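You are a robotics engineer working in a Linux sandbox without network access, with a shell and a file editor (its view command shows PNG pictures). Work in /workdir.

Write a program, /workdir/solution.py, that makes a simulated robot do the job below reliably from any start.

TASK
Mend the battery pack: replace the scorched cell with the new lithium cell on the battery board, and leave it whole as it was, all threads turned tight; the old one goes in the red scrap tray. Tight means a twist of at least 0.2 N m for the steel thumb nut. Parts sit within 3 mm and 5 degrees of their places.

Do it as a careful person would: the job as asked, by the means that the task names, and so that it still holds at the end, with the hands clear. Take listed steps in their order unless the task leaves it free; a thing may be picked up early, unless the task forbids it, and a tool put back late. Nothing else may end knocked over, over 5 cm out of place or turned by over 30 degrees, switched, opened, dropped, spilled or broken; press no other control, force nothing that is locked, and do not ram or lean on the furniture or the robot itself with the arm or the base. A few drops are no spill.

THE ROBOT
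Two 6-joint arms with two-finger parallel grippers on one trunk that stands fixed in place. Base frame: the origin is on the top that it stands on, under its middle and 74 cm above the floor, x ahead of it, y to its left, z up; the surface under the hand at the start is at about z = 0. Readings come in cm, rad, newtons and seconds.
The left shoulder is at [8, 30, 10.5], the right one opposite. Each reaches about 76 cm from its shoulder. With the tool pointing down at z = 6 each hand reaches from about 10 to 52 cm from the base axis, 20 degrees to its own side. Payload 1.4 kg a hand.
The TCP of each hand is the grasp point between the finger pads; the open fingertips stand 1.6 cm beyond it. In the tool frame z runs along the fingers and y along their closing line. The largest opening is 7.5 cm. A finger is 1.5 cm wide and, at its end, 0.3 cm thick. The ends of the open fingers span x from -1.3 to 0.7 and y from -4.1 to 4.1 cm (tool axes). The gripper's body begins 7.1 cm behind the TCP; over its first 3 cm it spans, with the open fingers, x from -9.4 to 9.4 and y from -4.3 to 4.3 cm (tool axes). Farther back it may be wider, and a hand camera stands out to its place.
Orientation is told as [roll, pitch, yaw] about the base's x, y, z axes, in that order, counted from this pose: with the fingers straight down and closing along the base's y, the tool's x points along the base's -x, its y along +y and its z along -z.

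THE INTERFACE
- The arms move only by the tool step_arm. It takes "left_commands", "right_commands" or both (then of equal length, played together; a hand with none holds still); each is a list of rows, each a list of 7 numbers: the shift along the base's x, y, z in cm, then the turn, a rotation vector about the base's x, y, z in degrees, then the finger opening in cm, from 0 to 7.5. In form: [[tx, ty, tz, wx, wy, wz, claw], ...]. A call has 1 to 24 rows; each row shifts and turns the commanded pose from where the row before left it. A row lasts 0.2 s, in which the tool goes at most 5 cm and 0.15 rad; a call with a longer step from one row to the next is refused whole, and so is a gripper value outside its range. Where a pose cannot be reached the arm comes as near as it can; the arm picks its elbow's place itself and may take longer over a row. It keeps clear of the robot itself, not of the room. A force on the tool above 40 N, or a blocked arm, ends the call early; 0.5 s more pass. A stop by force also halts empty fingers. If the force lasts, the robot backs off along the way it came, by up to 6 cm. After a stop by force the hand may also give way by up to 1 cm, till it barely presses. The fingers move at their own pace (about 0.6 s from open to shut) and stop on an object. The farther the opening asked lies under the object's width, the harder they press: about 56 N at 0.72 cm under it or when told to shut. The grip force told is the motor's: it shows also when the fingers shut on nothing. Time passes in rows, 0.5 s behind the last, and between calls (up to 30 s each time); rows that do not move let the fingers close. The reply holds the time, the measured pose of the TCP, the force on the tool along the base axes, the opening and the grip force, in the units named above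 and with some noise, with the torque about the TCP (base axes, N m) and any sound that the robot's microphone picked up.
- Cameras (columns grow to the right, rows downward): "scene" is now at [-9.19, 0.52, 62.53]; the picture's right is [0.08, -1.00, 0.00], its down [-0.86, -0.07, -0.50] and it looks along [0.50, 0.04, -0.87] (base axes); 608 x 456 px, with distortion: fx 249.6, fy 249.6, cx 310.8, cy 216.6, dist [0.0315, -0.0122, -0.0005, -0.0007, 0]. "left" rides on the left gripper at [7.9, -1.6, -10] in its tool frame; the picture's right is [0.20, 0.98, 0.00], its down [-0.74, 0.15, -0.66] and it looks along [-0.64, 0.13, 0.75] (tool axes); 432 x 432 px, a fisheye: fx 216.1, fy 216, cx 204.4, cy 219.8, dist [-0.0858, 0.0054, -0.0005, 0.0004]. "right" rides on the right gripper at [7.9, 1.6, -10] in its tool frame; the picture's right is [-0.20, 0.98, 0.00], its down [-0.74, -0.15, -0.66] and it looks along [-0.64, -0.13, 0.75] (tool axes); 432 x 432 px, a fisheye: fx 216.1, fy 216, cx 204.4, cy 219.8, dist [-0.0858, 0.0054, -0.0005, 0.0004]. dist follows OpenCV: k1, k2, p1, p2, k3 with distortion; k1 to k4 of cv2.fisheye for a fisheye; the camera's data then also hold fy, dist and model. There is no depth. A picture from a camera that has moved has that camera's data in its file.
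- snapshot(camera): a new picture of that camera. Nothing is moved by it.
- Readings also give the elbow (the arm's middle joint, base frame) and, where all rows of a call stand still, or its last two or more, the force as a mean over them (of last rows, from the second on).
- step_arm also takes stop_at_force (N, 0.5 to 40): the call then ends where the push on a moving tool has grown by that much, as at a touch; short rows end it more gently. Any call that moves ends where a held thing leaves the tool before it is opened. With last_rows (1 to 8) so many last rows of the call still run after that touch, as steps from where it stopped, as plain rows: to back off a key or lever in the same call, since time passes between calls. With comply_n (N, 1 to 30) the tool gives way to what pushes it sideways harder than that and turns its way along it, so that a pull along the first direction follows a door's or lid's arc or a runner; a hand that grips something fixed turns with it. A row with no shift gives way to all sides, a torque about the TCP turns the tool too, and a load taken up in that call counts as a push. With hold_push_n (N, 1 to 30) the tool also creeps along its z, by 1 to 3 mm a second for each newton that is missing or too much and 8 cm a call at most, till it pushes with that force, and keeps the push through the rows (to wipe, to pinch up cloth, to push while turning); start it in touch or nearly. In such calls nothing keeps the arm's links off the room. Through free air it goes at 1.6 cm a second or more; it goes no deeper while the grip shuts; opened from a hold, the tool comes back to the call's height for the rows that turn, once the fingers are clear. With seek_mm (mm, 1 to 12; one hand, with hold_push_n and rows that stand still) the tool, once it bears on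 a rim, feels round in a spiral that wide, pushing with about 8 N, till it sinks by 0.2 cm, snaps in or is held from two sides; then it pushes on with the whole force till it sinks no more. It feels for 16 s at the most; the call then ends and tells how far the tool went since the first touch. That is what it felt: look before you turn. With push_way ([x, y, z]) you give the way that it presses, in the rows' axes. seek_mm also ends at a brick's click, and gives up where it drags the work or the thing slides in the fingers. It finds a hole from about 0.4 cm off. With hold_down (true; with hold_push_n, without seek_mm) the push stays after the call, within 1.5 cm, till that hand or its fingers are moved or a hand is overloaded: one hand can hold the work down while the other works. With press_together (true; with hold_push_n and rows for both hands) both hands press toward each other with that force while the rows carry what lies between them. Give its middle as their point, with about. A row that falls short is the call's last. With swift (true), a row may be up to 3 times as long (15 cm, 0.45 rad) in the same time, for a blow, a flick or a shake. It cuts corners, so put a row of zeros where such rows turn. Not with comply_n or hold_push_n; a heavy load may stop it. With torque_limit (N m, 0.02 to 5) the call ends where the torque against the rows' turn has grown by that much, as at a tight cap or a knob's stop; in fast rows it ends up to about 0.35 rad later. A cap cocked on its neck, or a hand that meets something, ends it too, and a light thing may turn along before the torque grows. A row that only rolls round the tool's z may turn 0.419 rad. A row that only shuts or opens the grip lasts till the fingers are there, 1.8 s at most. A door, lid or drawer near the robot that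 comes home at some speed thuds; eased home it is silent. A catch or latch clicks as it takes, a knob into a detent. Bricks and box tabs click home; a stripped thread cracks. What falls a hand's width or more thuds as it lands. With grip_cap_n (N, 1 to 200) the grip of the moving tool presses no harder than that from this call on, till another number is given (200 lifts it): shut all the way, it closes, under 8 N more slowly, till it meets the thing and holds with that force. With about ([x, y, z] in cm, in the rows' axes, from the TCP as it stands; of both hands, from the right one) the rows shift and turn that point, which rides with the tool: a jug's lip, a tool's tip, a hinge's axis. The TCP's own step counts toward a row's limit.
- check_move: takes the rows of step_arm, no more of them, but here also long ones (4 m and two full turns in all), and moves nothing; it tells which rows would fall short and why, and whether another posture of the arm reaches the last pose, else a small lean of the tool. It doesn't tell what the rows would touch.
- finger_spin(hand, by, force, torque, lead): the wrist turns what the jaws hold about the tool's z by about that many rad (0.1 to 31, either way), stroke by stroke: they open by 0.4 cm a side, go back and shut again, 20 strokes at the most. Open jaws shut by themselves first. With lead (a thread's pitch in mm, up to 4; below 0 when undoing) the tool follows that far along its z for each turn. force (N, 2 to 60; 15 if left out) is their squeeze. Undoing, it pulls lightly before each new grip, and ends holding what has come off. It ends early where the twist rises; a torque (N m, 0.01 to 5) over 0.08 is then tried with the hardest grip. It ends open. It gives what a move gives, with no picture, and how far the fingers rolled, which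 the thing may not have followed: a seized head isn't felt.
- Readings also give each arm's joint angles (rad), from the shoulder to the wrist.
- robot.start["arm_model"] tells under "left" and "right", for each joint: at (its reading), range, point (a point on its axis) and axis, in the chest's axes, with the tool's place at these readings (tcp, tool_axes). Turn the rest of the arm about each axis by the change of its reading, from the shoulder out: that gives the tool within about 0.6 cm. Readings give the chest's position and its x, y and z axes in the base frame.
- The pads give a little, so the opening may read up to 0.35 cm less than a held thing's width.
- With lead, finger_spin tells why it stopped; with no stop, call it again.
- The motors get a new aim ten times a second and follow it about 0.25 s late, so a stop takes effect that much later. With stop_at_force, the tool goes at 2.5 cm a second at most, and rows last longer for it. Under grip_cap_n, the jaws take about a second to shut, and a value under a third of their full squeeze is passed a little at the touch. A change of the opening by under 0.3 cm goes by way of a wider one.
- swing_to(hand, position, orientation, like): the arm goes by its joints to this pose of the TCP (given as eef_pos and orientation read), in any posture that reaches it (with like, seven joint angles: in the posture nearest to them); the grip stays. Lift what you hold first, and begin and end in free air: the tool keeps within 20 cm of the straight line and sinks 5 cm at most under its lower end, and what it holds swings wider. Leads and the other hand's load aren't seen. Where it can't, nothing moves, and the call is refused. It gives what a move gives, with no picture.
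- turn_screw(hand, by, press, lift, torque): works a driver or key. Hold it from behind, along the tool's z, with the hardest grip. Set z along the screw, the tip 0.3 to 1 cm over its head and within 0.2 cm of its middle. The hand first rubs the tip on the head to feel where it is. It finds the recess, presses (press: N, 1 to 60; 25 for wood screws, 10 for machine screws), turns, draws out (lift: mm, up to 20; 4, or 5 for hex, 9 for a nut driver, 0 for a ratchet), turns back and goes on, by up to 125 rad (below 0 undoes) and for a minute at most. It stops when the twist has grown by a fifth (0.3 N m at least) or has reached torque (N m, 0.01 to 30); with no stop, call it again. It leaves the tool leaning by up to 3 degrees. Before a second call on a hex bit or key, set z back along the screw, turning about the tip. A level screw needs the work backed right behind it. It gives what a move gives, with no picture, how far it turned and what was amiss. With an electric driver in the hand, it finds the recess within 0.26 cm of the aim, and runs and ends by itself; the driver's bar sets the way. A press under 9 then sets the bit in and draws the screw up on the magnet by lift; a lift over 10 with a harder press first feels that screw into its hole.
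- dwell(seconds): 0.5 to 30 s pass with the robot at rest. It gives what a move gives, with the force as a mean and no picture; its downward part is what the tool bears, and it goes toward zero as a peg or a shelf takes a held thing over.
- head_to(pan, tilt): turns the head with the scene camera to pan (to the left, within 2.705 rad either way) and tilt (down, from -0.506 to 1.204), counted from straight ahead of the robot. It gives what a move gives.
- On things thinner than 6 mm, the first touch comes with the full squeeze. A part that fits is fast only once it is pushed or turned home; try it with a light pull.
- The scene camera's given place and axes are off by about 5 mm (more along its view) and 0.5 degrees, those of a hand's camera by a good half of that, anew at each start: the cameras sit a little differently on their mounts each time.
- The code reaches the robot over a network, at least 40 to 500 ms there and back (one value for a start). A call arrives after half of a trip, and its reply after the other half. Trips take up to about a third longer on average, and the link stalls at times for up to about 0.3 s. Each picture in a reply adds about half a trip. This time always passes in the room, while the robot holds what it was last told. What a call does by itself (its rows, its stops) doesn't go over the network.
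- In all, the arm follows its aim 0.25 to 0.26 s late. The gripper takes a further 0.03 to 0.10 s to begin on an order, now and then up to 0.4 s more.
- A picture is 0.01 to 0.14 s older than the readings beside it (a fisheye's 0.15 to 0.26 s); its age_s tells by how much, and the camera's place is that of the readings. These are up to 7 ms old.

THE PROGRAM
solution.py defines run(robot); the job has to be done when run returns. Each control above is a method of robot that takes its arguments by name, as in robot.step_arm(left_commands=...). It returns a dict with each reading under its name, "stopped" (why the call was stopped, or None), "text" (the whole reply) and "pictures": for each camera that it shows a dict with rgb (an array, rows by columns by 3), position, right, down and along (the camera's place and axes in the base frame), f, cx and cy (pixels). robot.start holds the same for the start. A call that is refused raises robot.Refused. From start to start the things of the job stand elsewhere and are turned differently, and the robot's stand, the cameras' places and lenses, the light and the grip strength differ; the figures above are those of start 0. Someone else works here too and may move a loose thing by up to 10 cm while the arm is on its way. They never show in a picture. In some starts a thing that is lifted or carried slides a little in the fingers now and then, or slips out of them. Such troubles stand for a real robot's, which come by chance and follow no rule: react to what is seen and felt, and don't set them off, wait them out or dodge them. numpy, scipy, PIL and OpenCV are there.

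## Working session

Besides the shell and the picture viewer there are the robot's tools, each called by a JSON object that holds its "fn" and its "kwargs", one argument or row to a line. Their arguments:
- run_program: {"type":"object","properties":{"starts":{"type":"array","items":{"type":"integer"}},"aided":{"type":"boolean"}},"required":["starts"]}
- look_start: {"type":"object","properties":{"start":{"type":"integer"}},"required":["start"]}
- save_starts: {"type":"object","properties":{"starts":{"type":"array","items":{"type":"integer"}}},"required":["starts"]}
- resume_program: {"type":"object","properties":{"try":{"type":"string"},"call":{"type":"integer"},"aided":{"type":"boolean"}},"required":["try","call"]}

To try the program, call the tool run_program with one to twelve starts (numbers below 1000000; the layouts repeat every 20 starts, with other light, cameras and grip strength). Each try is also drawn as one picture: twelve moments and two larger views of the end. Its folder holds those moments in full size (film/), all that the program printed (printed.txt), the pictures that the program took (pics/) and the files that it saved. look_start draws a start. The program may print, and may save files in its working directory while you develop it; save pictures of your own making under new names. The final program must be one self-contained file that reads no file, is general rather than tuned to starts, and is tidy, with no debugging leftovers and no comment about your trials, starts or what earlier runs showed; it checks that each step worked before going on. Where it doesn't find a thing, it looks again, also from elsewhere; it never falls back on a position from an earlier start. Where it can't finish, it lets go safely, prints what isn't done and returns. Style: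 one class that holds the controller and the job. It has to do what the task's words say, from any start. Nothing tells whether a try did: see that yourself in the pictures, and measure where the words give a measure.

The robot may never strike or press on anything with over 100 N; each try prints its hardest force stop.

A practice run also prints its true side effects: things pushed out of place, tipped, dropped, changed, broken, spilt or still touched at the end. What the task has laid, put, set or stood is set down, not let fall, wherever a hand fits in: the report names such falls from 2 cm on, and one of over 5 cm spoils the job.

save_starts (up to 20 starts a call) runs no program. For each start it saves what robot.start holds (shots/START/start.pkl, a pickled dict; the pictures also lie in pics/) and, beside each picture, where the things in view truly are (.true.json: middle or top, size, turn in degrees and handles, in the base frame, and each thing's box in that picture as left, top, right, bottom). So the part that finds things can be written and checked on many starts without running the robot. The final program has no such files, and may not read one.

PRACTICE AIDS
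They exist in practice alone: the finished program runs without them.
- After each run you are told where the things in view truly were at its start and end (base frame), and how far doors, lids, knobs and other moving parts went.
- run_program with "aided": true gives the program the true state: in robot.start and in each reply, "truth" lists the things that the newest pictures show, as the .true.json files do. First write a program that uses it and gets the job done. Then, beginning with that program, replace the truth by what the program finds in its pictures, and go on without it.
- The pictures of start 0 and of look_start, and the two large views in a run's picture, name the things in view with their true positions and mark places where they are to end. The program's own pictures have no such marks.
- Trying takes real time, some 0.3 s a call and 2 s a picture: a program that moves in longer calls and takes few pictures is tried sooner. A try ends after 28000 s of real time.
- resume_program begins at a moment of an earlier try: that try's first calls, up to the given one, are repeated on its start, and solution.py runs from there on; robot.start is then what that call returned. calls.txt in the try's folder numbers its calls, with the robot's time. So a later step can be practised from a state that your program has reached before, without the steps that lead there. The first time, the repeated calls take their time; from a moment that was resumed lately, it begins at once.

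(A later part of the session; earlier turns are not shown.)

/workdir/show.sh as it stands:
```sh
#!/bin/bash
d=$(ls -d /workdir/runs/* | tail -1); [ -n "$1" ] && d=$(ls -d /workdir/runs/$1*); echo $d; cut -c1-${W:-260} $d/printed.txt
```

```bash
cd /workdir; ls runs; W=220 ./show.sh 014 | grep -v ' 6.[0-9] 10.4'
```

```text
002_start0
003_start0
004_start9
005_start0
006_start0
007_start0
008_start0
009_start0
010_start0
011_start0
012_start0
013_start0
014_start0
014_start1
014_start2
/workdir/runs/014_start0 /workdir/runs/014_start1 /workdir/runs/014_start2
  board 1 389 0.83 [-0.02  0.03 -0.09] [ 0.17  0.23  0.15  6.3   0.78 -0.14] doubt [0.03 0.03 0.03] [0.1  0.1  0.08 1.67 2.3  0.21]
 look 2 right 333 0.93 doubt 0.03 off [ 0.68 -0.53 -0.29] [0.94 0.99 1.06] pack [0.02 0.1 ] -0.1 TCP [ -0.63 -19.15  14.37] tilt [-2.39 -0.77] yaw 2.4 w 7.49
  fingers 3 98 1.0 [-0.12 -0.08  0.15] [ 0.12 -0.11 -0.01] doubt [0.03 0.06 0.05] [0.16 0.19 0.21]
True
 look 4 right 270 0.86 doubt 0.04 off [-0.23 -0.27  0.13] [-0.35  0.37  0.12] pack [0.01 0.06] 0.1 TCP [ 0.31 -7.04 13.85] tilt [ 6.63 -6.19] yaw 153.8 w 4.2
   sweep [ 0.11 -0.17  2.78]  [-15.12 -14.84] yaw 44.7 w 4.2 0.0 F [-2.4 -2.4 -0.5] M [0.   0.02 0.06] slack [ -8.   8.  -3. -10.  10.  11.] t 18.0
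 look 5 right 316 0.91 doubt 0.03 off [ 0.24 -0.11  0.14] [ 0.44 -0.01 -0.19] pack [0.03 0.1 ] -0.1 TCP [-0.48 -7.17 13.91] tilt [-8.29 -7.7 ] yaw 45.0 w 4.2
   sweep [0.16 0.07 2.58]  [-10.55  17.  ] yaw -65.0 w 4.2 0.1 F [-2.6 -2.2 -1.6] M [ 0.01 -0.04 -0.02] slack [ -8. -11.  14.  10. -10.  11.] t 26.1
 look 6 right 182 0.91 doubt 0.069 off [ 0.06 -0.06  0.04] [-0.11 -0.48 -0.07] pack [0.05 0.02] -0.4 TCP [-0.15 -6.16 13.83] tilt [-5.99  8.16] yaw -64.5 w 4.2
   down [0.47 0.51 0.38]  [-8.73 17.18] yaw -64.2 w 4.2 0.0 F [-0.2  0.6  0.9] M [-0.04  0.03  0.  ] slack [ -8.  15.  14. -10.  -6. -10.] t 28.7
 look 7 right 160 0.93 doubt 0.09 off [ 0.11 -0.02  0.02] [ 0.13  0.12 -0.06] pack [0.01 0.06] -0.5 TCP [ 0.16 -5.83 11.65] tilt [-4.64  8.6 ] yaw -64.1 w 4.2
     trim [-0.44 -0.49  0.14] want [ 0.  0.  0. 25.  0.  0.] slack [ -8.  15.  14. -10.  -6. -10.]
     trim [ 0.05 -0.03  0.37] want [  0. -11.   0.  -0.   0.   0.] slack [-6. 11. 15.  8. -3. -9.]
     trim [0.11 0.05 0.36] want [  0. -10.   0.  -0.   0.   0.] slack [ -5. -19.  14.   5.  -2.  -8.]
     trim [0.12 0.08 0.06] want [ 0.  0.  0. -5.  0.  0.] slack [ -4. -11.  10.   8.  -2.  -8.]
   ready [-0.12 -0.08  0.44]  [-7.65 18.06] yaw -63.7 w 4.2 0.0 F [1.6 1.8 1.2] M [ 0.01 -0.04 -0.01] slack [ -4. -11.  10.   8.  -2.  -8.] t 32.9
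STATE r0 at call 16
   #17 step_arm {'grip_cap_n': 200} | None |  | w 2.61 g 57.7 F [2.1, 1.7, 0.7] M [-0.08, 0.06, 0.02] t 34.9
   shut [-0.07 -0.07  0.43]  [-7.74 18.02] yaw -63.8 w 2.61 57.7 F [2.1 1.7 0.7] M [-0.08  0.06  0.02] slack [ -4. -11.  10.  10.  -3.  -8.] t 34.9
   p [-0.17  0.1   1.64]
   sweep [ 0.36 -0.16  0.61]  [16.84 -7.85] yaw 152.1 w 2.61 57.9 F [-0.9 -1.8  0.6] M [ 0.45 -0.27 -0.03] slack [ -8. -15.  14.  10. -10. -11.] t 42.5
 look 8 right 253 0.83 doubt 0.034 off [ 0.02 -0.12  0.09] [-0.38  0.07 -0.26] pack [0.06 0.03] 0.2 TCP [ 0.7  -6.96 11.82] tilt [ 8.21 -3.67] yaw 152.6 w 2.61
      truth steel thumb nut [ 0.1  6.8 10.5] -90.0 1
      truth steel thumb nut [ 0.2 -6.8 10.6] 128.0 1
STATE s0 at call 20
   open [-0.03 -0.31  0.63]  [17.34 -7.22] yaw 152.5 w 4.17 0.0 F [-0.1  0.2 -0.9] M [ 0.04  0.   -0.02] slack [-10. -14.  13.  -3. -11.  -2.] t 44.1
   sweep [-0.02  0.12  0.52]  [-8.45 17.53] yaw -62.2 w 4.17 0.1 F [0.9 1.6 0.1] M [-0.01  0.01  0.01] slack [ -8. -13.  10.  10.  -5.  11.] t 51.6
 look 9 right 163 0.93 doubt 0.08 off [-0.07 -0.06  0.05] [-0.06 -0.05  0.22] pack [0.06 0.02] -0.2 TCP [-0.08 -6.16 11.76] tilt [-3.87  8.94] yaw -62.5 w 4.17
     trim [-0.07 -0.17  0.22] want [0. 0. 0. 6. 0. 0.] slack [ -8. -13.  10.  10.  -5.  11.]
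     trim [ 0.04 -0.03  0.22] want [ 0.  0.  0. -0.  0.  0.] slack [ -7. -13.  10.   8.  -4.   8.]
   ready [-0.04  0.03  0.48]  [-7.79 17.86] yaw -63.0 w 4.17 0.0 F [1.9 0.9 0.9] M [0.02 0.   0.03] slack [ -7. -13.  10.   8.  -4.   8.] t 53.4
STATE r1 at call 25
   #26 step_arm {'grip_cap_n': 25} | None |  | w 2.59 g 21.8 F [0.1, 1.6, -0.4] M [0.1, -0.12, -0.04] t 55.5
   shut [-0.05  0.03  0.48]  [-7.75 17.87] yaw -63.2 w 2.59 21.8 F [ 0.1  1.6 -0.4] M [ 0.1  -0.12 -0.04] slack [ -7. -12.   9.   7.  -4.   6.] t 55.5
   p [-0.25  0.03  1.66]
   sweep [ 0.1  -0.06  0.64]  [16.93 -7.8 ] yaw 153.1 w 2.58 21.9 F [ 1.3 -1.7 -1. ] M [ 0.27 -0.08 -0.05] slack [  8.  -8.   6.  10. -10. -11.] t 63.3
 look 10 right 250 0.81 doubt 0.034 off [-0.09 -0.06  0.08] [-0.17  0.07 -0.25] pack [0.07 0.03] 0.4 TCP [ 0.63 -6.96 11.86] tilt [ 8.23 -3.55] yaw 153.5 w 2.58
      truth steel thumb nut [ 0.1 -6.8 10.6] -14.0 0
STATE s1 at call 29
   open [-0.14 -0.1   0.67]  [17.21 -7.27] yaw 153.9 w 4.18 0.0 F [1.1 0.8 1.9] M [ 0.02 -0.01  0.01] slack [  5.  -8.   6.   2. -12.   3.] t 65.1
   sweep [-0.   -0.33  0.51]  [-7.87 18.13] yaw -63.2 w 4.18 0.0 F [0.4 0.8 0.1] M [-0.01 -0.02  0.01] slack [-8. -8.  5. 10. -8. 11.] t 72.9
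 look 11 right 163 0.93 doubt 0.07 off [-0.07 -0.01 -0.02] [-0.08 -0.02 -0.11] pack [0.1  0.01] -0.2 TCP [-0.01 -6.64 11.81] tilt [-3.53  9.44] yaw -63.3 w 4.18
     trim [-0.08  0.3   0.18] want [  0.   0.   0.  -5. -15.   0.] slack [-8. -8.  5. 10. -8. 11.]
     trim [-0.1  -0.    0.16] want [ 0.  0.  0.  0. -0.  0.] slack [-8. -8.  4. -8. -8.  8.]
   ready [0.1  0.   0.54]  [-7.68 17.31] yaw -63.6 w 4.18 0.1 F [2.3 2.  1.4] M [-0.02 -0.02  0.01] slack [-8. -8.  4. -8. -8.  8.] t 74.7
STATE r2 at call 34
   #35 step_arm {'grip_cap_n': 25} | None |  | w 2.6 g 22.1 F [0.8, 2.1, 0.8] M [-0.11, 0.08, 0.02] t 76.8
   shut [0.1  0.01 0.54]  [-7.64 17.21] yaw -63.6 w 2.6 22.1 F [0.8 2.1 0.8] M [-0.11  0.08  0.02] slack [-7. -7.  4. -7. -6.  9.] t 76.8
   p [-0.17 -0.1   1.65]
   sweep [ 0.11 -0.14  0.7 ]  [16.97 -8.1 ] yaw 152.7 w 2.57 21.1 F [0.5 0.3 0.8] M [ 0.17 -0.18 -0.04] slack [ -8.  -6.   5.  10.  -6. -11.] t 84.3
 look 12 right 261 0.84 doubt 0.034 off [ 0.07 -0.18  0.08] [-0.24  0.05 -0.47] pack [0.07 0.02] 0.3 TCP [ 0.53 -6.94 11.91] tilt [ 8.34 -3.84] yaw 153.3 w 2.57
      truth steel thumb nut [ 0.1 -6.8 10.6] -159.0 0
STATE s2 at call 38
   open [ 0.02 -0.21  0.7 ]  [17.2  -7.79] yaw 153.6 w 4.19 0.1 F [1.7 1.9 0.6] M [-0.03 -0.03 -0.01] slack [-7. -4.  3.  7. -6.  6.] t 86.1
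   sweep [0.05 0.   0.59]  [-8.54 17.59] yaw -62.7 w 4.19 0.1 F [1.7 0.  0. ] M [-0.03  0.    0.03] slack [-8. -5.  3. 10. -8. 11.] t 93.6
 look 13 right 165 0.94 doubt 0.081 off [-0.01  0.    0.01] [-0.03  0.04  0.15] pack [0.09 0.01] -0.1 TCP [-0.03 -6.35 11.87] tilt [-4.14  8.99] yaw -62.9 w 4.19
     trim [-0.1  -0.    0.11] want [ 0.  0.  0.  0. -0.  0.] slack [-8. -5.  3. 10. -8. 11.]
   ready [0.1  0.   0.59]  [-8.54 17.59] yaw -62.8 w 4.19 0.1 F [1.7 0.  0. ] M [-0.03  0.    0.03] slack [-8. -5.  3. 10. -8. 11.] t 93.6
STATE r3 at call 42
   #43 step_arm {'grip_cap_n': 25} | None |  | w 2.59 g 21.8 F [0.6, 2.3, 0.9] M [-0.04, 0.01, 0.06] t 96.5
   shut [ 0.08 -0.05  0.58]  [-8.17 17.62] yaw -63.5 w 2.59 21.8 F [0.6 2.3 0.9] M [-0.04  0.01  0.06] slack [-6. -5.  2.  8. -5.  1.] t 96.5
   p [-0.12 -0.05  1.64]
   sweep [ 0.11 -0.1   0.76]  [16.85 -8.39] yaw 152.3 w 2.59 21.4 F [ 0.8 -0.7  0.9] M [ 0.09 -0.08 -0.05] slack [ -8.  -4.   5.  10.  -4. -11.] t 104.2
 look 14 right 245 0.8 doubt 0.035 off [ 0.06 -0.14  0.08] [-0.28  0.01 -0.38] pack [0.06 0.01] 0.6 TCP [ 0.53 -6.95 11.97] tilt [ 8.29 -4.12] yaw 152.8 w 2.59
      truth steel thumb nut [ 0.1 -6.8 10.7] 57.0 0
STATE s3 at call 46
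   open [-0.03 -0.18  0.75]  [17.18 -8.15] yaw 152.9 w 4.22 0.1 F [1.  0.3 0.2] M [ 0.02 -0.02 -0.04] slack [-6. -4.  5.  5. -3.  2.] t 105.9
   sweep [-0.06 -0.07  0.64]  [-8.47 17.64] yaw -62.4 w 4.22 0.1 F [ 0.8  0.4 -0.4] M [-0.02 -0.07  0.01] slack [-8. -4.  4. 10. -8. 11.] t 113.4
 look 15 right 161 0.93 doubt 0.076 off [0.05 0.   0.01] [0.03 0.14 0.16] pack [0.09 0.02] -0.1 TCP [-0.19 -6.43 11.92] tilt [-4.12  9.13] yaw -62.7 w 4.22
     trim [0.05 0.08 0.16] want [ 0.  0.  0. -0. -0.  0.] slack [-8. -4.  4. 10. -8. 11.]
   ready [-0.05 -0.08  0.64]  [-8.53 17.68] yaw -62.5 w 4.22 0.1 F [ 0.8  0.4 -0.4] M [-0.02 -0.07  0.01] slack [-8. -4.  4. 10. -8. 11.] t 113.4
STATE r4 at call 50
   #51 step_arm {'grip_cap_n': 25} | None |  | w 2.62 g 21.9 F [1.0, 0.9, 0.7] M [0.01, 0.0, 0.01] t 116.0
   shut [ 0.04 -0.05  0.63]  [-8.48 17.72] yaw -63.5 w 2.62 21.9 F [1.  0.9 0.7] M [0.01 0.   0.01] slack [-8. -3.  3. 12. -8. -5.] t 116.0
   p [-0.14 -0.02  1.64]
   sweep [ 0.15 -0.12  0.78]  [16.91 -8.51] yaw 152.1 w 2.62 21.7 F [ 0.  -0.9 -0.3] M [ 0.   -0.1  -0.05] slack [ -8.  -6.   9.  10.  -2. -11.] t 123.7
 look 16 right 245 0.8 doubt 0.035 off [ 0.08 -0.16  0.07] [-0.28  0.07 -0.44] pack [0.09 0.01] 0.6 TCP [ 0.57 -6.95 12.01] tilt [ 8.31 -4.2 ] yaw 152.7 w 2.62
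      truth steel thumb nut [ 0.1 -6.8 10.7] -87.0 0
STATE s4 at call 54
   open [ 0.02 -0.15  0.78]  [17.14 -8.2 ] yaw 153.0 w 4.24 0.1 F [-0.1  0.7  0.5] M [ 0.   -0.01 -0.02] slack [-7. -5.  8.  6. -3.  6.] t 125.3
   sweep [-0.4  -0.18  0.71]  [-8.2  18.13] yaw -62.2 w 4.24 0.0 F [-2.2 -1.4 -1.6] M [ 0.01 -0.04  0.02] slack [ -8.  -5.   8.  10. -10.  11.] t 132.8
 look 17 right 170 0.94 doubt 0.07 off [-0.06  0.01 -0.01] [ 0.   -0.07  0.02] pack [0.12 0.01] 0.1 TCP [-0.37 -6.53 12.01] tilt [-3.64  9.61] yaw -62.4 w 4.24
     trim [0.33 0.19 0.08] want [  0.   0.   0. -14.   0.   0.] slack [ -8.  -5.   8.  10. -10.  11.]
     trim [ 0.07 -0.04  0.09] want [ 0.  0.  0. -0.  0.  0.] slack [-8. -6.  9. -8. -9.  8.]
   ready [-0.07  0.04  0.71]  [-8.38 17.8 ] yaw -63.2 w 4.24 0.1 F [-2.1 -1.6 -1.2] M [-0.03  0.02  0.07] slack [-8. -6.  9. -8. -9.  8.] t 134.5
STATE r5 at call 59
   #60 step_arm {'grip_cap_n': 25} | None |  | w 2.59 g 23.0 F [-1.2, -0.4, 0.1] M [0.05, -0.1, -0.03] t 136.6
   shut [0.04 0.13 0.71]  [-8.62 17.51] yaw -63.4 w 2.59 23.0 F [-1.2 -0.4  0.1] M [ 0.05 -0.1  -0.03] slack [-7. -4.  7.  0. -8.  7.] t 136.6
   p [-0.3  -0.1   1.67]
   sweep [ 0.13 -0.03  0.91]  [17.51 -7.57] yaw 152.7 w 2.61 22.4 F [-1.5 -0.4 -0.3] M [ 0.02 -0.01 -0.06] slack [  8. -15.  14.  10.  10. -11.] t 144.4
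 look 18 right 253 0.82 doubt 0.035 off [-0.04 -0.    0.07] [-0.22 -0.06 -0.09] pack [ 0.13 -0.  ] 0.9 TCP [ 0.74 -6.99 12.13] tilt [ 8.98 -3.35] yaw 153.1 w 2.61
      truth steel thumb nut [ 0.2 -6.8 10.8] 131.0 0
STATE s5 at call 63
   open [0.03 0.02 0.91]  [17.58 -7.3 ] yaw 153.6 w 4.23 0.1 F [-0.9 -0.7 -1.5] M [ 0.01 -0.01 -0.03] slack [  7. -15.  14.   8.   8.   4.] t 146.1
   sweep [-0.07 -0.09  0.8 ]  [-7.88 18.33] yaw -61.2 w 4.23 0.1 F [-1.9 -2.1 -1.7] M [0.02 0.   0.  ] slack [ -8. -15.  14.  10. -10.  11.] t 153.7
 look 19 right 168 0.94 doubt 0.072 off [ 0.06 -0.01 -0.01] [-0.08  0.14 -0.14] pack [0.12 0.01] 0.3 TCP [-0.07 -6.42 12.1 ] tilt [-3.42  9.79] yaw -61.4 w 4.23
     trim [0.02 0.09 0.09] want [ 0.  0.  0. -0. -0.  0.] slack [ -8. -15.  14.  10. -10.  11.]
   ready [-0.02 -0.09  0.81]  [-8.01 18.26] yaw -61.1 w 4.23 0.1 F [-1.9 -2.1 -1.7] M [0.02 0.   0.  ] slack [ -8. -15.  14.  10. -10.  11.] t 153.7
STATE r6 at call 67
   #68 step_arm {'grip_cap_n': 25} | None |  | w 2.56 g 22.3 F [-2.5, -1.7, -0.1] M [0.04, -0.19, 0.0] t 156.4
   shut [ 0.01 -0.06  0.85]  [-7.76 18.42] yaw -62.3 w 2.56 22.3 F [-2.5 -1.7 -0.1] M [ 0.04 -0.19  0.  ] slack [ -9. -16.  17.   6. -10. -10.] t 156.4
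   p [-0.14  0.02  1.64]
   sweep [0.09 0.04 1.02]  [15.76 -8.84] yaw 144.5 w 2.56 22.3 F [-1.4 -3.3  0.3] M [ 0.29 -0.13 -0.06] slack [  8. -15.  14.  10.  10. -11.] t 164.1
 look 20 right 269 0.88 doubt 0.038 off [-0.02 -0.    0.07] [-0.24 -0.05 -0.06] pack [0.15 0.01] 1.1 TCP [ 0.65 -6.95 12.25] tilt [ 7.88 -3.45] yaw 145.0 w 2.56
      truth steel thumb nut [ 0.3 -6.8 10.9] -20.0 0
STATE s6 at call 71
   open [-0.17  0.19  1.02]  [15.89 -8.51] yaw 145.7 w 4.17 0.0 F [-1.7 -2.2 -0.5] M [ 0.    0.05 -0.02] slack [  2. -14.  13.   9.   9.   4.] t 165.8
   sweep [0.09 0.2  0.89]  [-8.17 17.08] yaw -58.7 w 4.17 0.1 F [-2.6 -1.1 -1.3] M [-0.02 -0.02 -0.02] slack [ -8. -15.  14.  10. -10.  11.] t 173.3
 look 21 right 173 0.94 doubt 0.07 off [-0.05  0.01 -0.01] [-0.06  0.01 -0.11] pack [ 0.17 -0.01] 0.5 TCP [ 0.23 -6.18 12.19] tilt [-3.19  8.72] yaw -59.0 w 4.17
     trim [-0.18 -0.21  0.11] want [ 0.  0.  0. 10.  0.  0.] slack [ -8. -15.  14.  10. -10.  11.]
     trim [-0.18 -0.26  0.1 ] want [ 0.  0.  0. 12.  0.  0.] slack [ -8. -14.  13.  13.  -8.   8.]
     trim [ 0.07 -0.03  0.09] want [ 0.  0.  0. -0.  0.  0.] slack [ -8. -13.  12.   8.  -9.   9.]
   ready [-0.07  0.03  0.91]  [-7.67 17.42] yaw -58.8 w 4.17 0.1 F [-2.5 -1.2 -1.1] M [ 0.01 -0.01  0.  ] slack [ -8. -13.  12.   8.  -9.   9.] t 176.2
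STATE r7 at call 77
   #78 step_arm {'grip_cap_n': 25} | None |  | w 2.59 g 22.4 F [-2.3, -2.2, -0.9] M [0.08, -0.11, -0.05] t 178.3
   shut [-0.07  0.02  0.92]  [-7.54 17.48] yaw -58.9 w 2.59 22.4 F [-2.3 -2.2 -0.9] M [ 0.08 -0.11 -0.05] slack [ -8. -15.  14.   4.  -9.   8.] t 178.3
   p [-0.25  0.05  1.66]
   sweep [0.18 0.01 1.  ]  [15.   -9.32] yaw 141.7 w 2.57 21.0 F [ 0.2 -0.9  0.8] M [ 0.28 -0.1  -0.04] slack [  8. -11.   9.  10.  10. -11.] t 185.8
 look 22 right 277 0.91 doubt 0.039 off [0.04 0.03 0.06] [-0.06 -0.26  0.04] pack [ 0.15 -0.  ] 1.2 TCP [ 0.74 -7.05 12.24] tilt [ 7.6  -3.37] yaw 142.0 w 2.57
      truth steel thumb nut [ 0.3 -6.8 10.9] -175.0 0
STATE s7 at call 81
   open [-0.04  0.13  1.01]  [15.05 -8.99] yaw 142.6 w 4.2 0.0 F [1.8 1.6 0.8] M [ 0.    0.01 -0.03] slack [  1. -10.   7.   9.   7.  -2.] t 187.5
   sweep [0.02 0.19 0.94]  [-7.96 16.62] yaw -57.5 w 4.2 0.1 F [-1.4 -1.1  0. ] M [ 0.03 -0.05  0.01] slack [ -8. -15.  14.  10. -10.  11.] t 194.9
 look 23 right 179 0.96 doubt 0.07 off [ 0.03 -0.03 -0.  ] [ 0.02 -0.11 -0.15] pack [0.17 0.  ] 0.6 TCP [ 0.1  -6.17 12.24] tilt [-2.7   8.42] yaw -57.8 w 4.2
     trim [-0.04 -0.2   0.06] want [0. 0. 0. 6. 7. 0.] slack [ -8. -15.  14.  10. -10.  11.]
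     trim [ 0.06 -0.03  0.06] want [ 0.  0.  0. -0.  0.  0.] slack [ -6. -15.  13.   8.  13.   8.]
   ready [-0.06  0.03  0.94]  [-7.51 16.9 ] yaw -57.6 w 4.2 0.1 F [-1.8 -1.3 -1.6] M [ 0.04 -0.05  0.05] slack [ -6. -15.  13.   8.  13.   8.] t 196.6
STATE r8 at call 86
   #87 step_arm {'grip_cap_n': 25} | None |  | w 2.62 g 20.5 F [-2.3, -0.8, 0.1] M [0.09, -0.09, 0.01] t 198.7
   shut [-0.02  0.02  0.94]  [-7.61 16.97] yaw -57.7 w 2.62 20.5 F [-2.3 -0.8  0.1] M [ 0.09 -0.09  0.01] slack [ -6. -15.  14.   8.  11.   8.] t 198.7
   p [-0.23  0.    1.65]
   sweep [0.18 0.   1.09]  [14.77 -9.3 ] yaw 140.9 w 2.64 22.3 F [-0.3 -2.  -0.6] M [ 0.23 -0.12 -0.04] slack [  8. -13.  14.  10.  10. -11.] t 206.2
 look 24 right 280 0.92 doubt 0.039 off [0.02 0.06 0.07] [-0.11 -0.16 -0.05] pack [ 0.18 -0.02] 1.2 TCP [ 0.77 -7.07 12.32] tilt [ 7.35 -3.28] yaw 141.3 w 2.64
      truth steel thumb nut [ 0.3 -6.8 11. ] 26.0 0
STATE s8 at call 90
   open [0.04 0.12 1.09]  [14.67 -8.95] yaw 141.9 w 4.22 0.0 F [1.2 0.8 0. ] M [ 0.01  0.02 -0.05] slack [  3. -11.  10.  12.   5.   1.] t 208.0
   sweep [0.12 0.17 0.89]  [-7.97 16.34] yaw -56.1 w 4.22 0.0 F [-1.2 -0.6 -0.3] M [ 0.   -0.01  0.03] slack [ -8. -15.  14.  10. -10.  11.] t 215.4
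 look 25 right 182 0.95 doubt 0.064 off [-0.05  0.04  0.01] [-0.02  0.01 -0.01] pack [ 0.2  -0.03] 0.7 TCP [ 0.3  -6.28 12.18] tilt [-2.58  8.24] yaw -56.5 w 4.22
     trim [-0.19 -0.16  0.22] want [ 0.  0.  0.  9. -0.  0.] slack [ -8. -15.  14.  10. -10.  11.]
     trim [-0.1  -0.07  0.23] want [ 0.  0.  0.  5. -0.  0.] slack [ -7. -14.  12.   8.  -9.   8.]
     trim [-0.1  -0.07  0.23] want [ 0.  0.  0.  5. -0.  0.] slack [ -7. -14.  12.  12.  -9.   8.]
     trim [-0.04 -0.04  0.22] want [0. 0. 0. 0. 0. 0.] slack [ -8. -14.  12.   8.  -9.   8.]
   ready [0.04 0.04 0.88]  [-7.58 16.61] yaw -56.3 w 4.22 0.0 F [-1.1 -0.4 -1. ] M [ 0.05 -0.01  0.01] slack [ -8. -14.  12.   8.  -9.   8.] t 219.6
STATE r9 at call 97
   #98 step_arm {'grip_cap_n': 25} | None |  | w 2.6 g 22.4 F [-3.3, -2.0, -0.5] M [0.02, -0.07, 0.04] t 221.6
   shut [-0.03 -0.02  0.89]  [-7.45 16.69] yaw -56.2 w 2.6 22.4 F [-3.3 -2.  -0.5] M [ 0.02 -0.07  0.04] slack [ -8. -13.  11.   5.  -9.   9.] t 221.6
   p [-0.2   0.04  1.65]
   sweep [0.03 0.09 0.97]  [14.49 -9.1 ] yaw 139.4 w 2.58 20.8 F [-0.2 -1.2 -0.1] M [ 0.18 -0.12  0.  ] slack [  8. -12.   9.  10.  10. -11.] t 229.2
 look 26 right 280 0.92 doubt 0.039 off [0.01 0.04 0.05] [-0.14 -0.2   0.06] pack [ 0.18 -0.01] 1.3 TCP [ 0.66 -6.99 12.23] tilt [ 7.25 -2.92] yaw 139.8 w 2.58
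      truth steel thumb nut [ 0.3 -6.8 11. ] -141.0 0
STATE s9 at call 101
   open [0.05 0.14 1.  ]  [14.56 -9.06] yaw 140.2 w 4.17 0.2 F [ 0.2  0.2 -0.2] M [0.02 0.03 0.  ] slack [  8. -12.  10.  10.  11.   3.] t 230.9
   sweep [0.1  0.13 0.77]  [-8.08 16.26] yaw -53.8 w 4.17 0.1 F [-1.7 -0.8 -0.5] M [-0.02 -0.01  0.06] slack [ -8. -15.  14.  10. -10.  11.] t 238.4
 look 27 right 185 0.92 doubt 0.063 off [-0.05  0.02 -0.05] [-0.02 -0.09 -0.02] pack [ 0.21 -0.04] 0.8 TCP [ 0.29 -6.29 12.12] tilt [-2.29  8.37] yaw -54.3 w 4.17
     trim [-0.16 -0.15  0.29] want [ 0. -8.  0.  8.  0.  0.] slack [ -8. -15.  14.  10. -10.  11.]
     trim [-0.02 -0.02  0.26] want [ 0. -7.  0.  0.  0.  0.] slack [ -6. -20.  14.   8.  -7.   9.]
     trim [-0.03 -0.02  0.24] want [ 0. -7.  0.  0. -0.  0.] slack [ -4. -20.  16.   3.  -8.   7.]
     trim [-0.07 -0.05  0.23] want [ 0.  0.  0.  0. -0.  0.] slack [ -4. -20.  15.   5.  -8.   5.]
   ready [0.07 0.05 0.87]  [-7.44 16.27] yaw -54.2 w 4.17 0.0 F [ 0.4 -0.7  0.3] M [0.05 0.   0.03] slack [ -4. -20.  15.   5.  -8.   5.] t 242.5
STATE r10 at call 108
   #109 step_arm {'grip_cap_n': 25} | None |  | w 2.62 g 22.7 F [-0.2, 0.2, -0.3] M [0.04, -0.04, 0.05] t 244.5
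   shut [0.02 0.01 0.89]  [-7.31 16.23] yaw -54.1 w 2.62 22.7 F [-0.2  0.2 -0.3] M [ 0.04 -0.04  0.05] slack [ -3. -19.  15.   3.  -6.   7.] t 244.5
   p [-0.19 -0.02  1.65]
   #111 step_arm {} | None | right hand out of reach, approached as far as the arm can: row 1 (row 1: joint 4 at its end (1 is at the shoulder); short by 0.2 cm and 0.07 rad) | w 2.64 g 22.0 F [0.5, 0.6, -0.1] M [-0.04, 
   sweep [0.12 0.18 1.4 ]  [ 13.52 -13.62] yaw 124.9 w 2.64 22.0 F [ 0.5  0.6 -0.1] M [-0.04 -0.01 -0.01] slack [0. 0. 0. 0. 0. 0.] t 251.3
 look 28 right 280 0.92 doubt 0.043 off [-0.08  0.07  0.06] [-0.11  0.12 -0.34] pack [ 0.18 -0.03] 1.2 TCP [ 0.84 -7.05 12.64] tilt [ 7.86 -5.78] yaw 125.9 w 2.64
      truth steel thumb nut [ 0.4 -6.7 11.5] 41.0 6
STATE s10 at call 112
real time 513cut: /workdir/runs/014_start0: Is a directory
cut: /workdir/runs/014_start1: Is a directory
```

```bash
cd /workdir && ls && wc -l dev/*.py && cat solution.py
```

```text
__pycache__
dev
kin.py
mont.py
pics
runs
shots
show.sh
solution.py
start0
v
zoom.py
   57 dev/ba.py
   28 dev/cam.py
  564 dev/core.py
   37 dev/dbg.py
   33 dev/dev.py
   46 dev/fing.py
   33 dev/kerr.py
    7 dev/off.py
    5 dev/plog.py
   13 dev/stiff.py
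   19 dev/t1.py
   45 dev/t2.py
   19 dev/t3.py
   44 dev/t4.py
   15 dev/tb.py
  174 dev/vis.py
 1139 total
import sys; sys.path.insert(0,'/workdir/dev')
import core as M
from core import *
from dev import *
def run(robot):
    c=wrap(M,Core)(robot)
    try: go(c)
    finally: c.save()
def go(c):
    robot=c.robot; c.quiet=False
    c.H=np.r_[[t for t in robot.truth if t['name']=='cell holder'][0]['centre'][:2],0]
    c.board=c.find_board(robot.start['pictures']['scene'])
    c.things.append(Record(name='bar',T=shift(0,0,9.2),box=(-BAR_HALF,BAR_HALF)))
    h=c.hands[1]
    c.move(h,tool_pose((0,-20,14)),still=2); print(c.calibrate(h))
    pt=np.array([-.2,0,FINGER_TIP])
    A=lambda z: apply(c.pack,(0,-6.8,z))
    d=apply(c.board,A(0))-h.points[0]; az=np.arctan2(d[1],d[0]); a,b=az-1.9,az+1.9
    def at(yaw,z,p=pt): return tool_pose(A(z),yaw,np.radians(10))@shift(*-p)
    def P(tag): 
        T=c.where(h); ax=T@pose(turn([0,-np.radians(10),0]))
        print('  ',tag,apply(T,pt)-A(9.7),fmt(M,ax).split('tilt')[1],'w',h.width,h.squeeze,'F',h.force,'M',h.moment,'slack',np.round(1000*h.slack),'t',robot.last['clock'])
    def sweep(y0,y1,claw,p=pt,**k):
        path=[];q=h.q; z=apply(c.where(h),p)[2]
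        for y in np.linspace(y0,y1,29)[1:]:
            q=c.solve(h,at(y,z,p),q,wrist=True); path.append(q)
        c.follow(h,path,claw,still=1,**k); P('sweep')
    def truez(): return [t for t in robot.truth if 'nut' in t['name'] and t['centre'][1]<c.H[1]][0]['centre'][2]-.7
    c.move(h,at(b,12.5),claw=4.2,still=3); c.look(h)
    sweep(b,az,4.2); c.look(h); sweep(az,a,4.2); c.look(h)
    z=9.7
    c.move(h,at(a,z+.5),pace=.7,still=3); P('down'); c.look(h)
    for k in range(11):
        c.trim(h,pt,A(z+.5),.08,3); P('ready')
        c.dump('r%d'%k)
        c.play(h,[],claw=0,still=2,grip_cap_n=200 if k==0 else 25); P('shut')
        p=apply(inv(c.where(h)),A(apply(c.where(h),pt)[2])); print('   p',p); p[1]=0
        sweep(a,b,0,p); c.look(h,True); c.tr('nut'); z=truez()
        c.dump('s%d'%k)
        if k==10: break
        c.play(h,[],claw=4.2,still=1); P('open')
        sweep(b,a,4.2); c.look(h)
```

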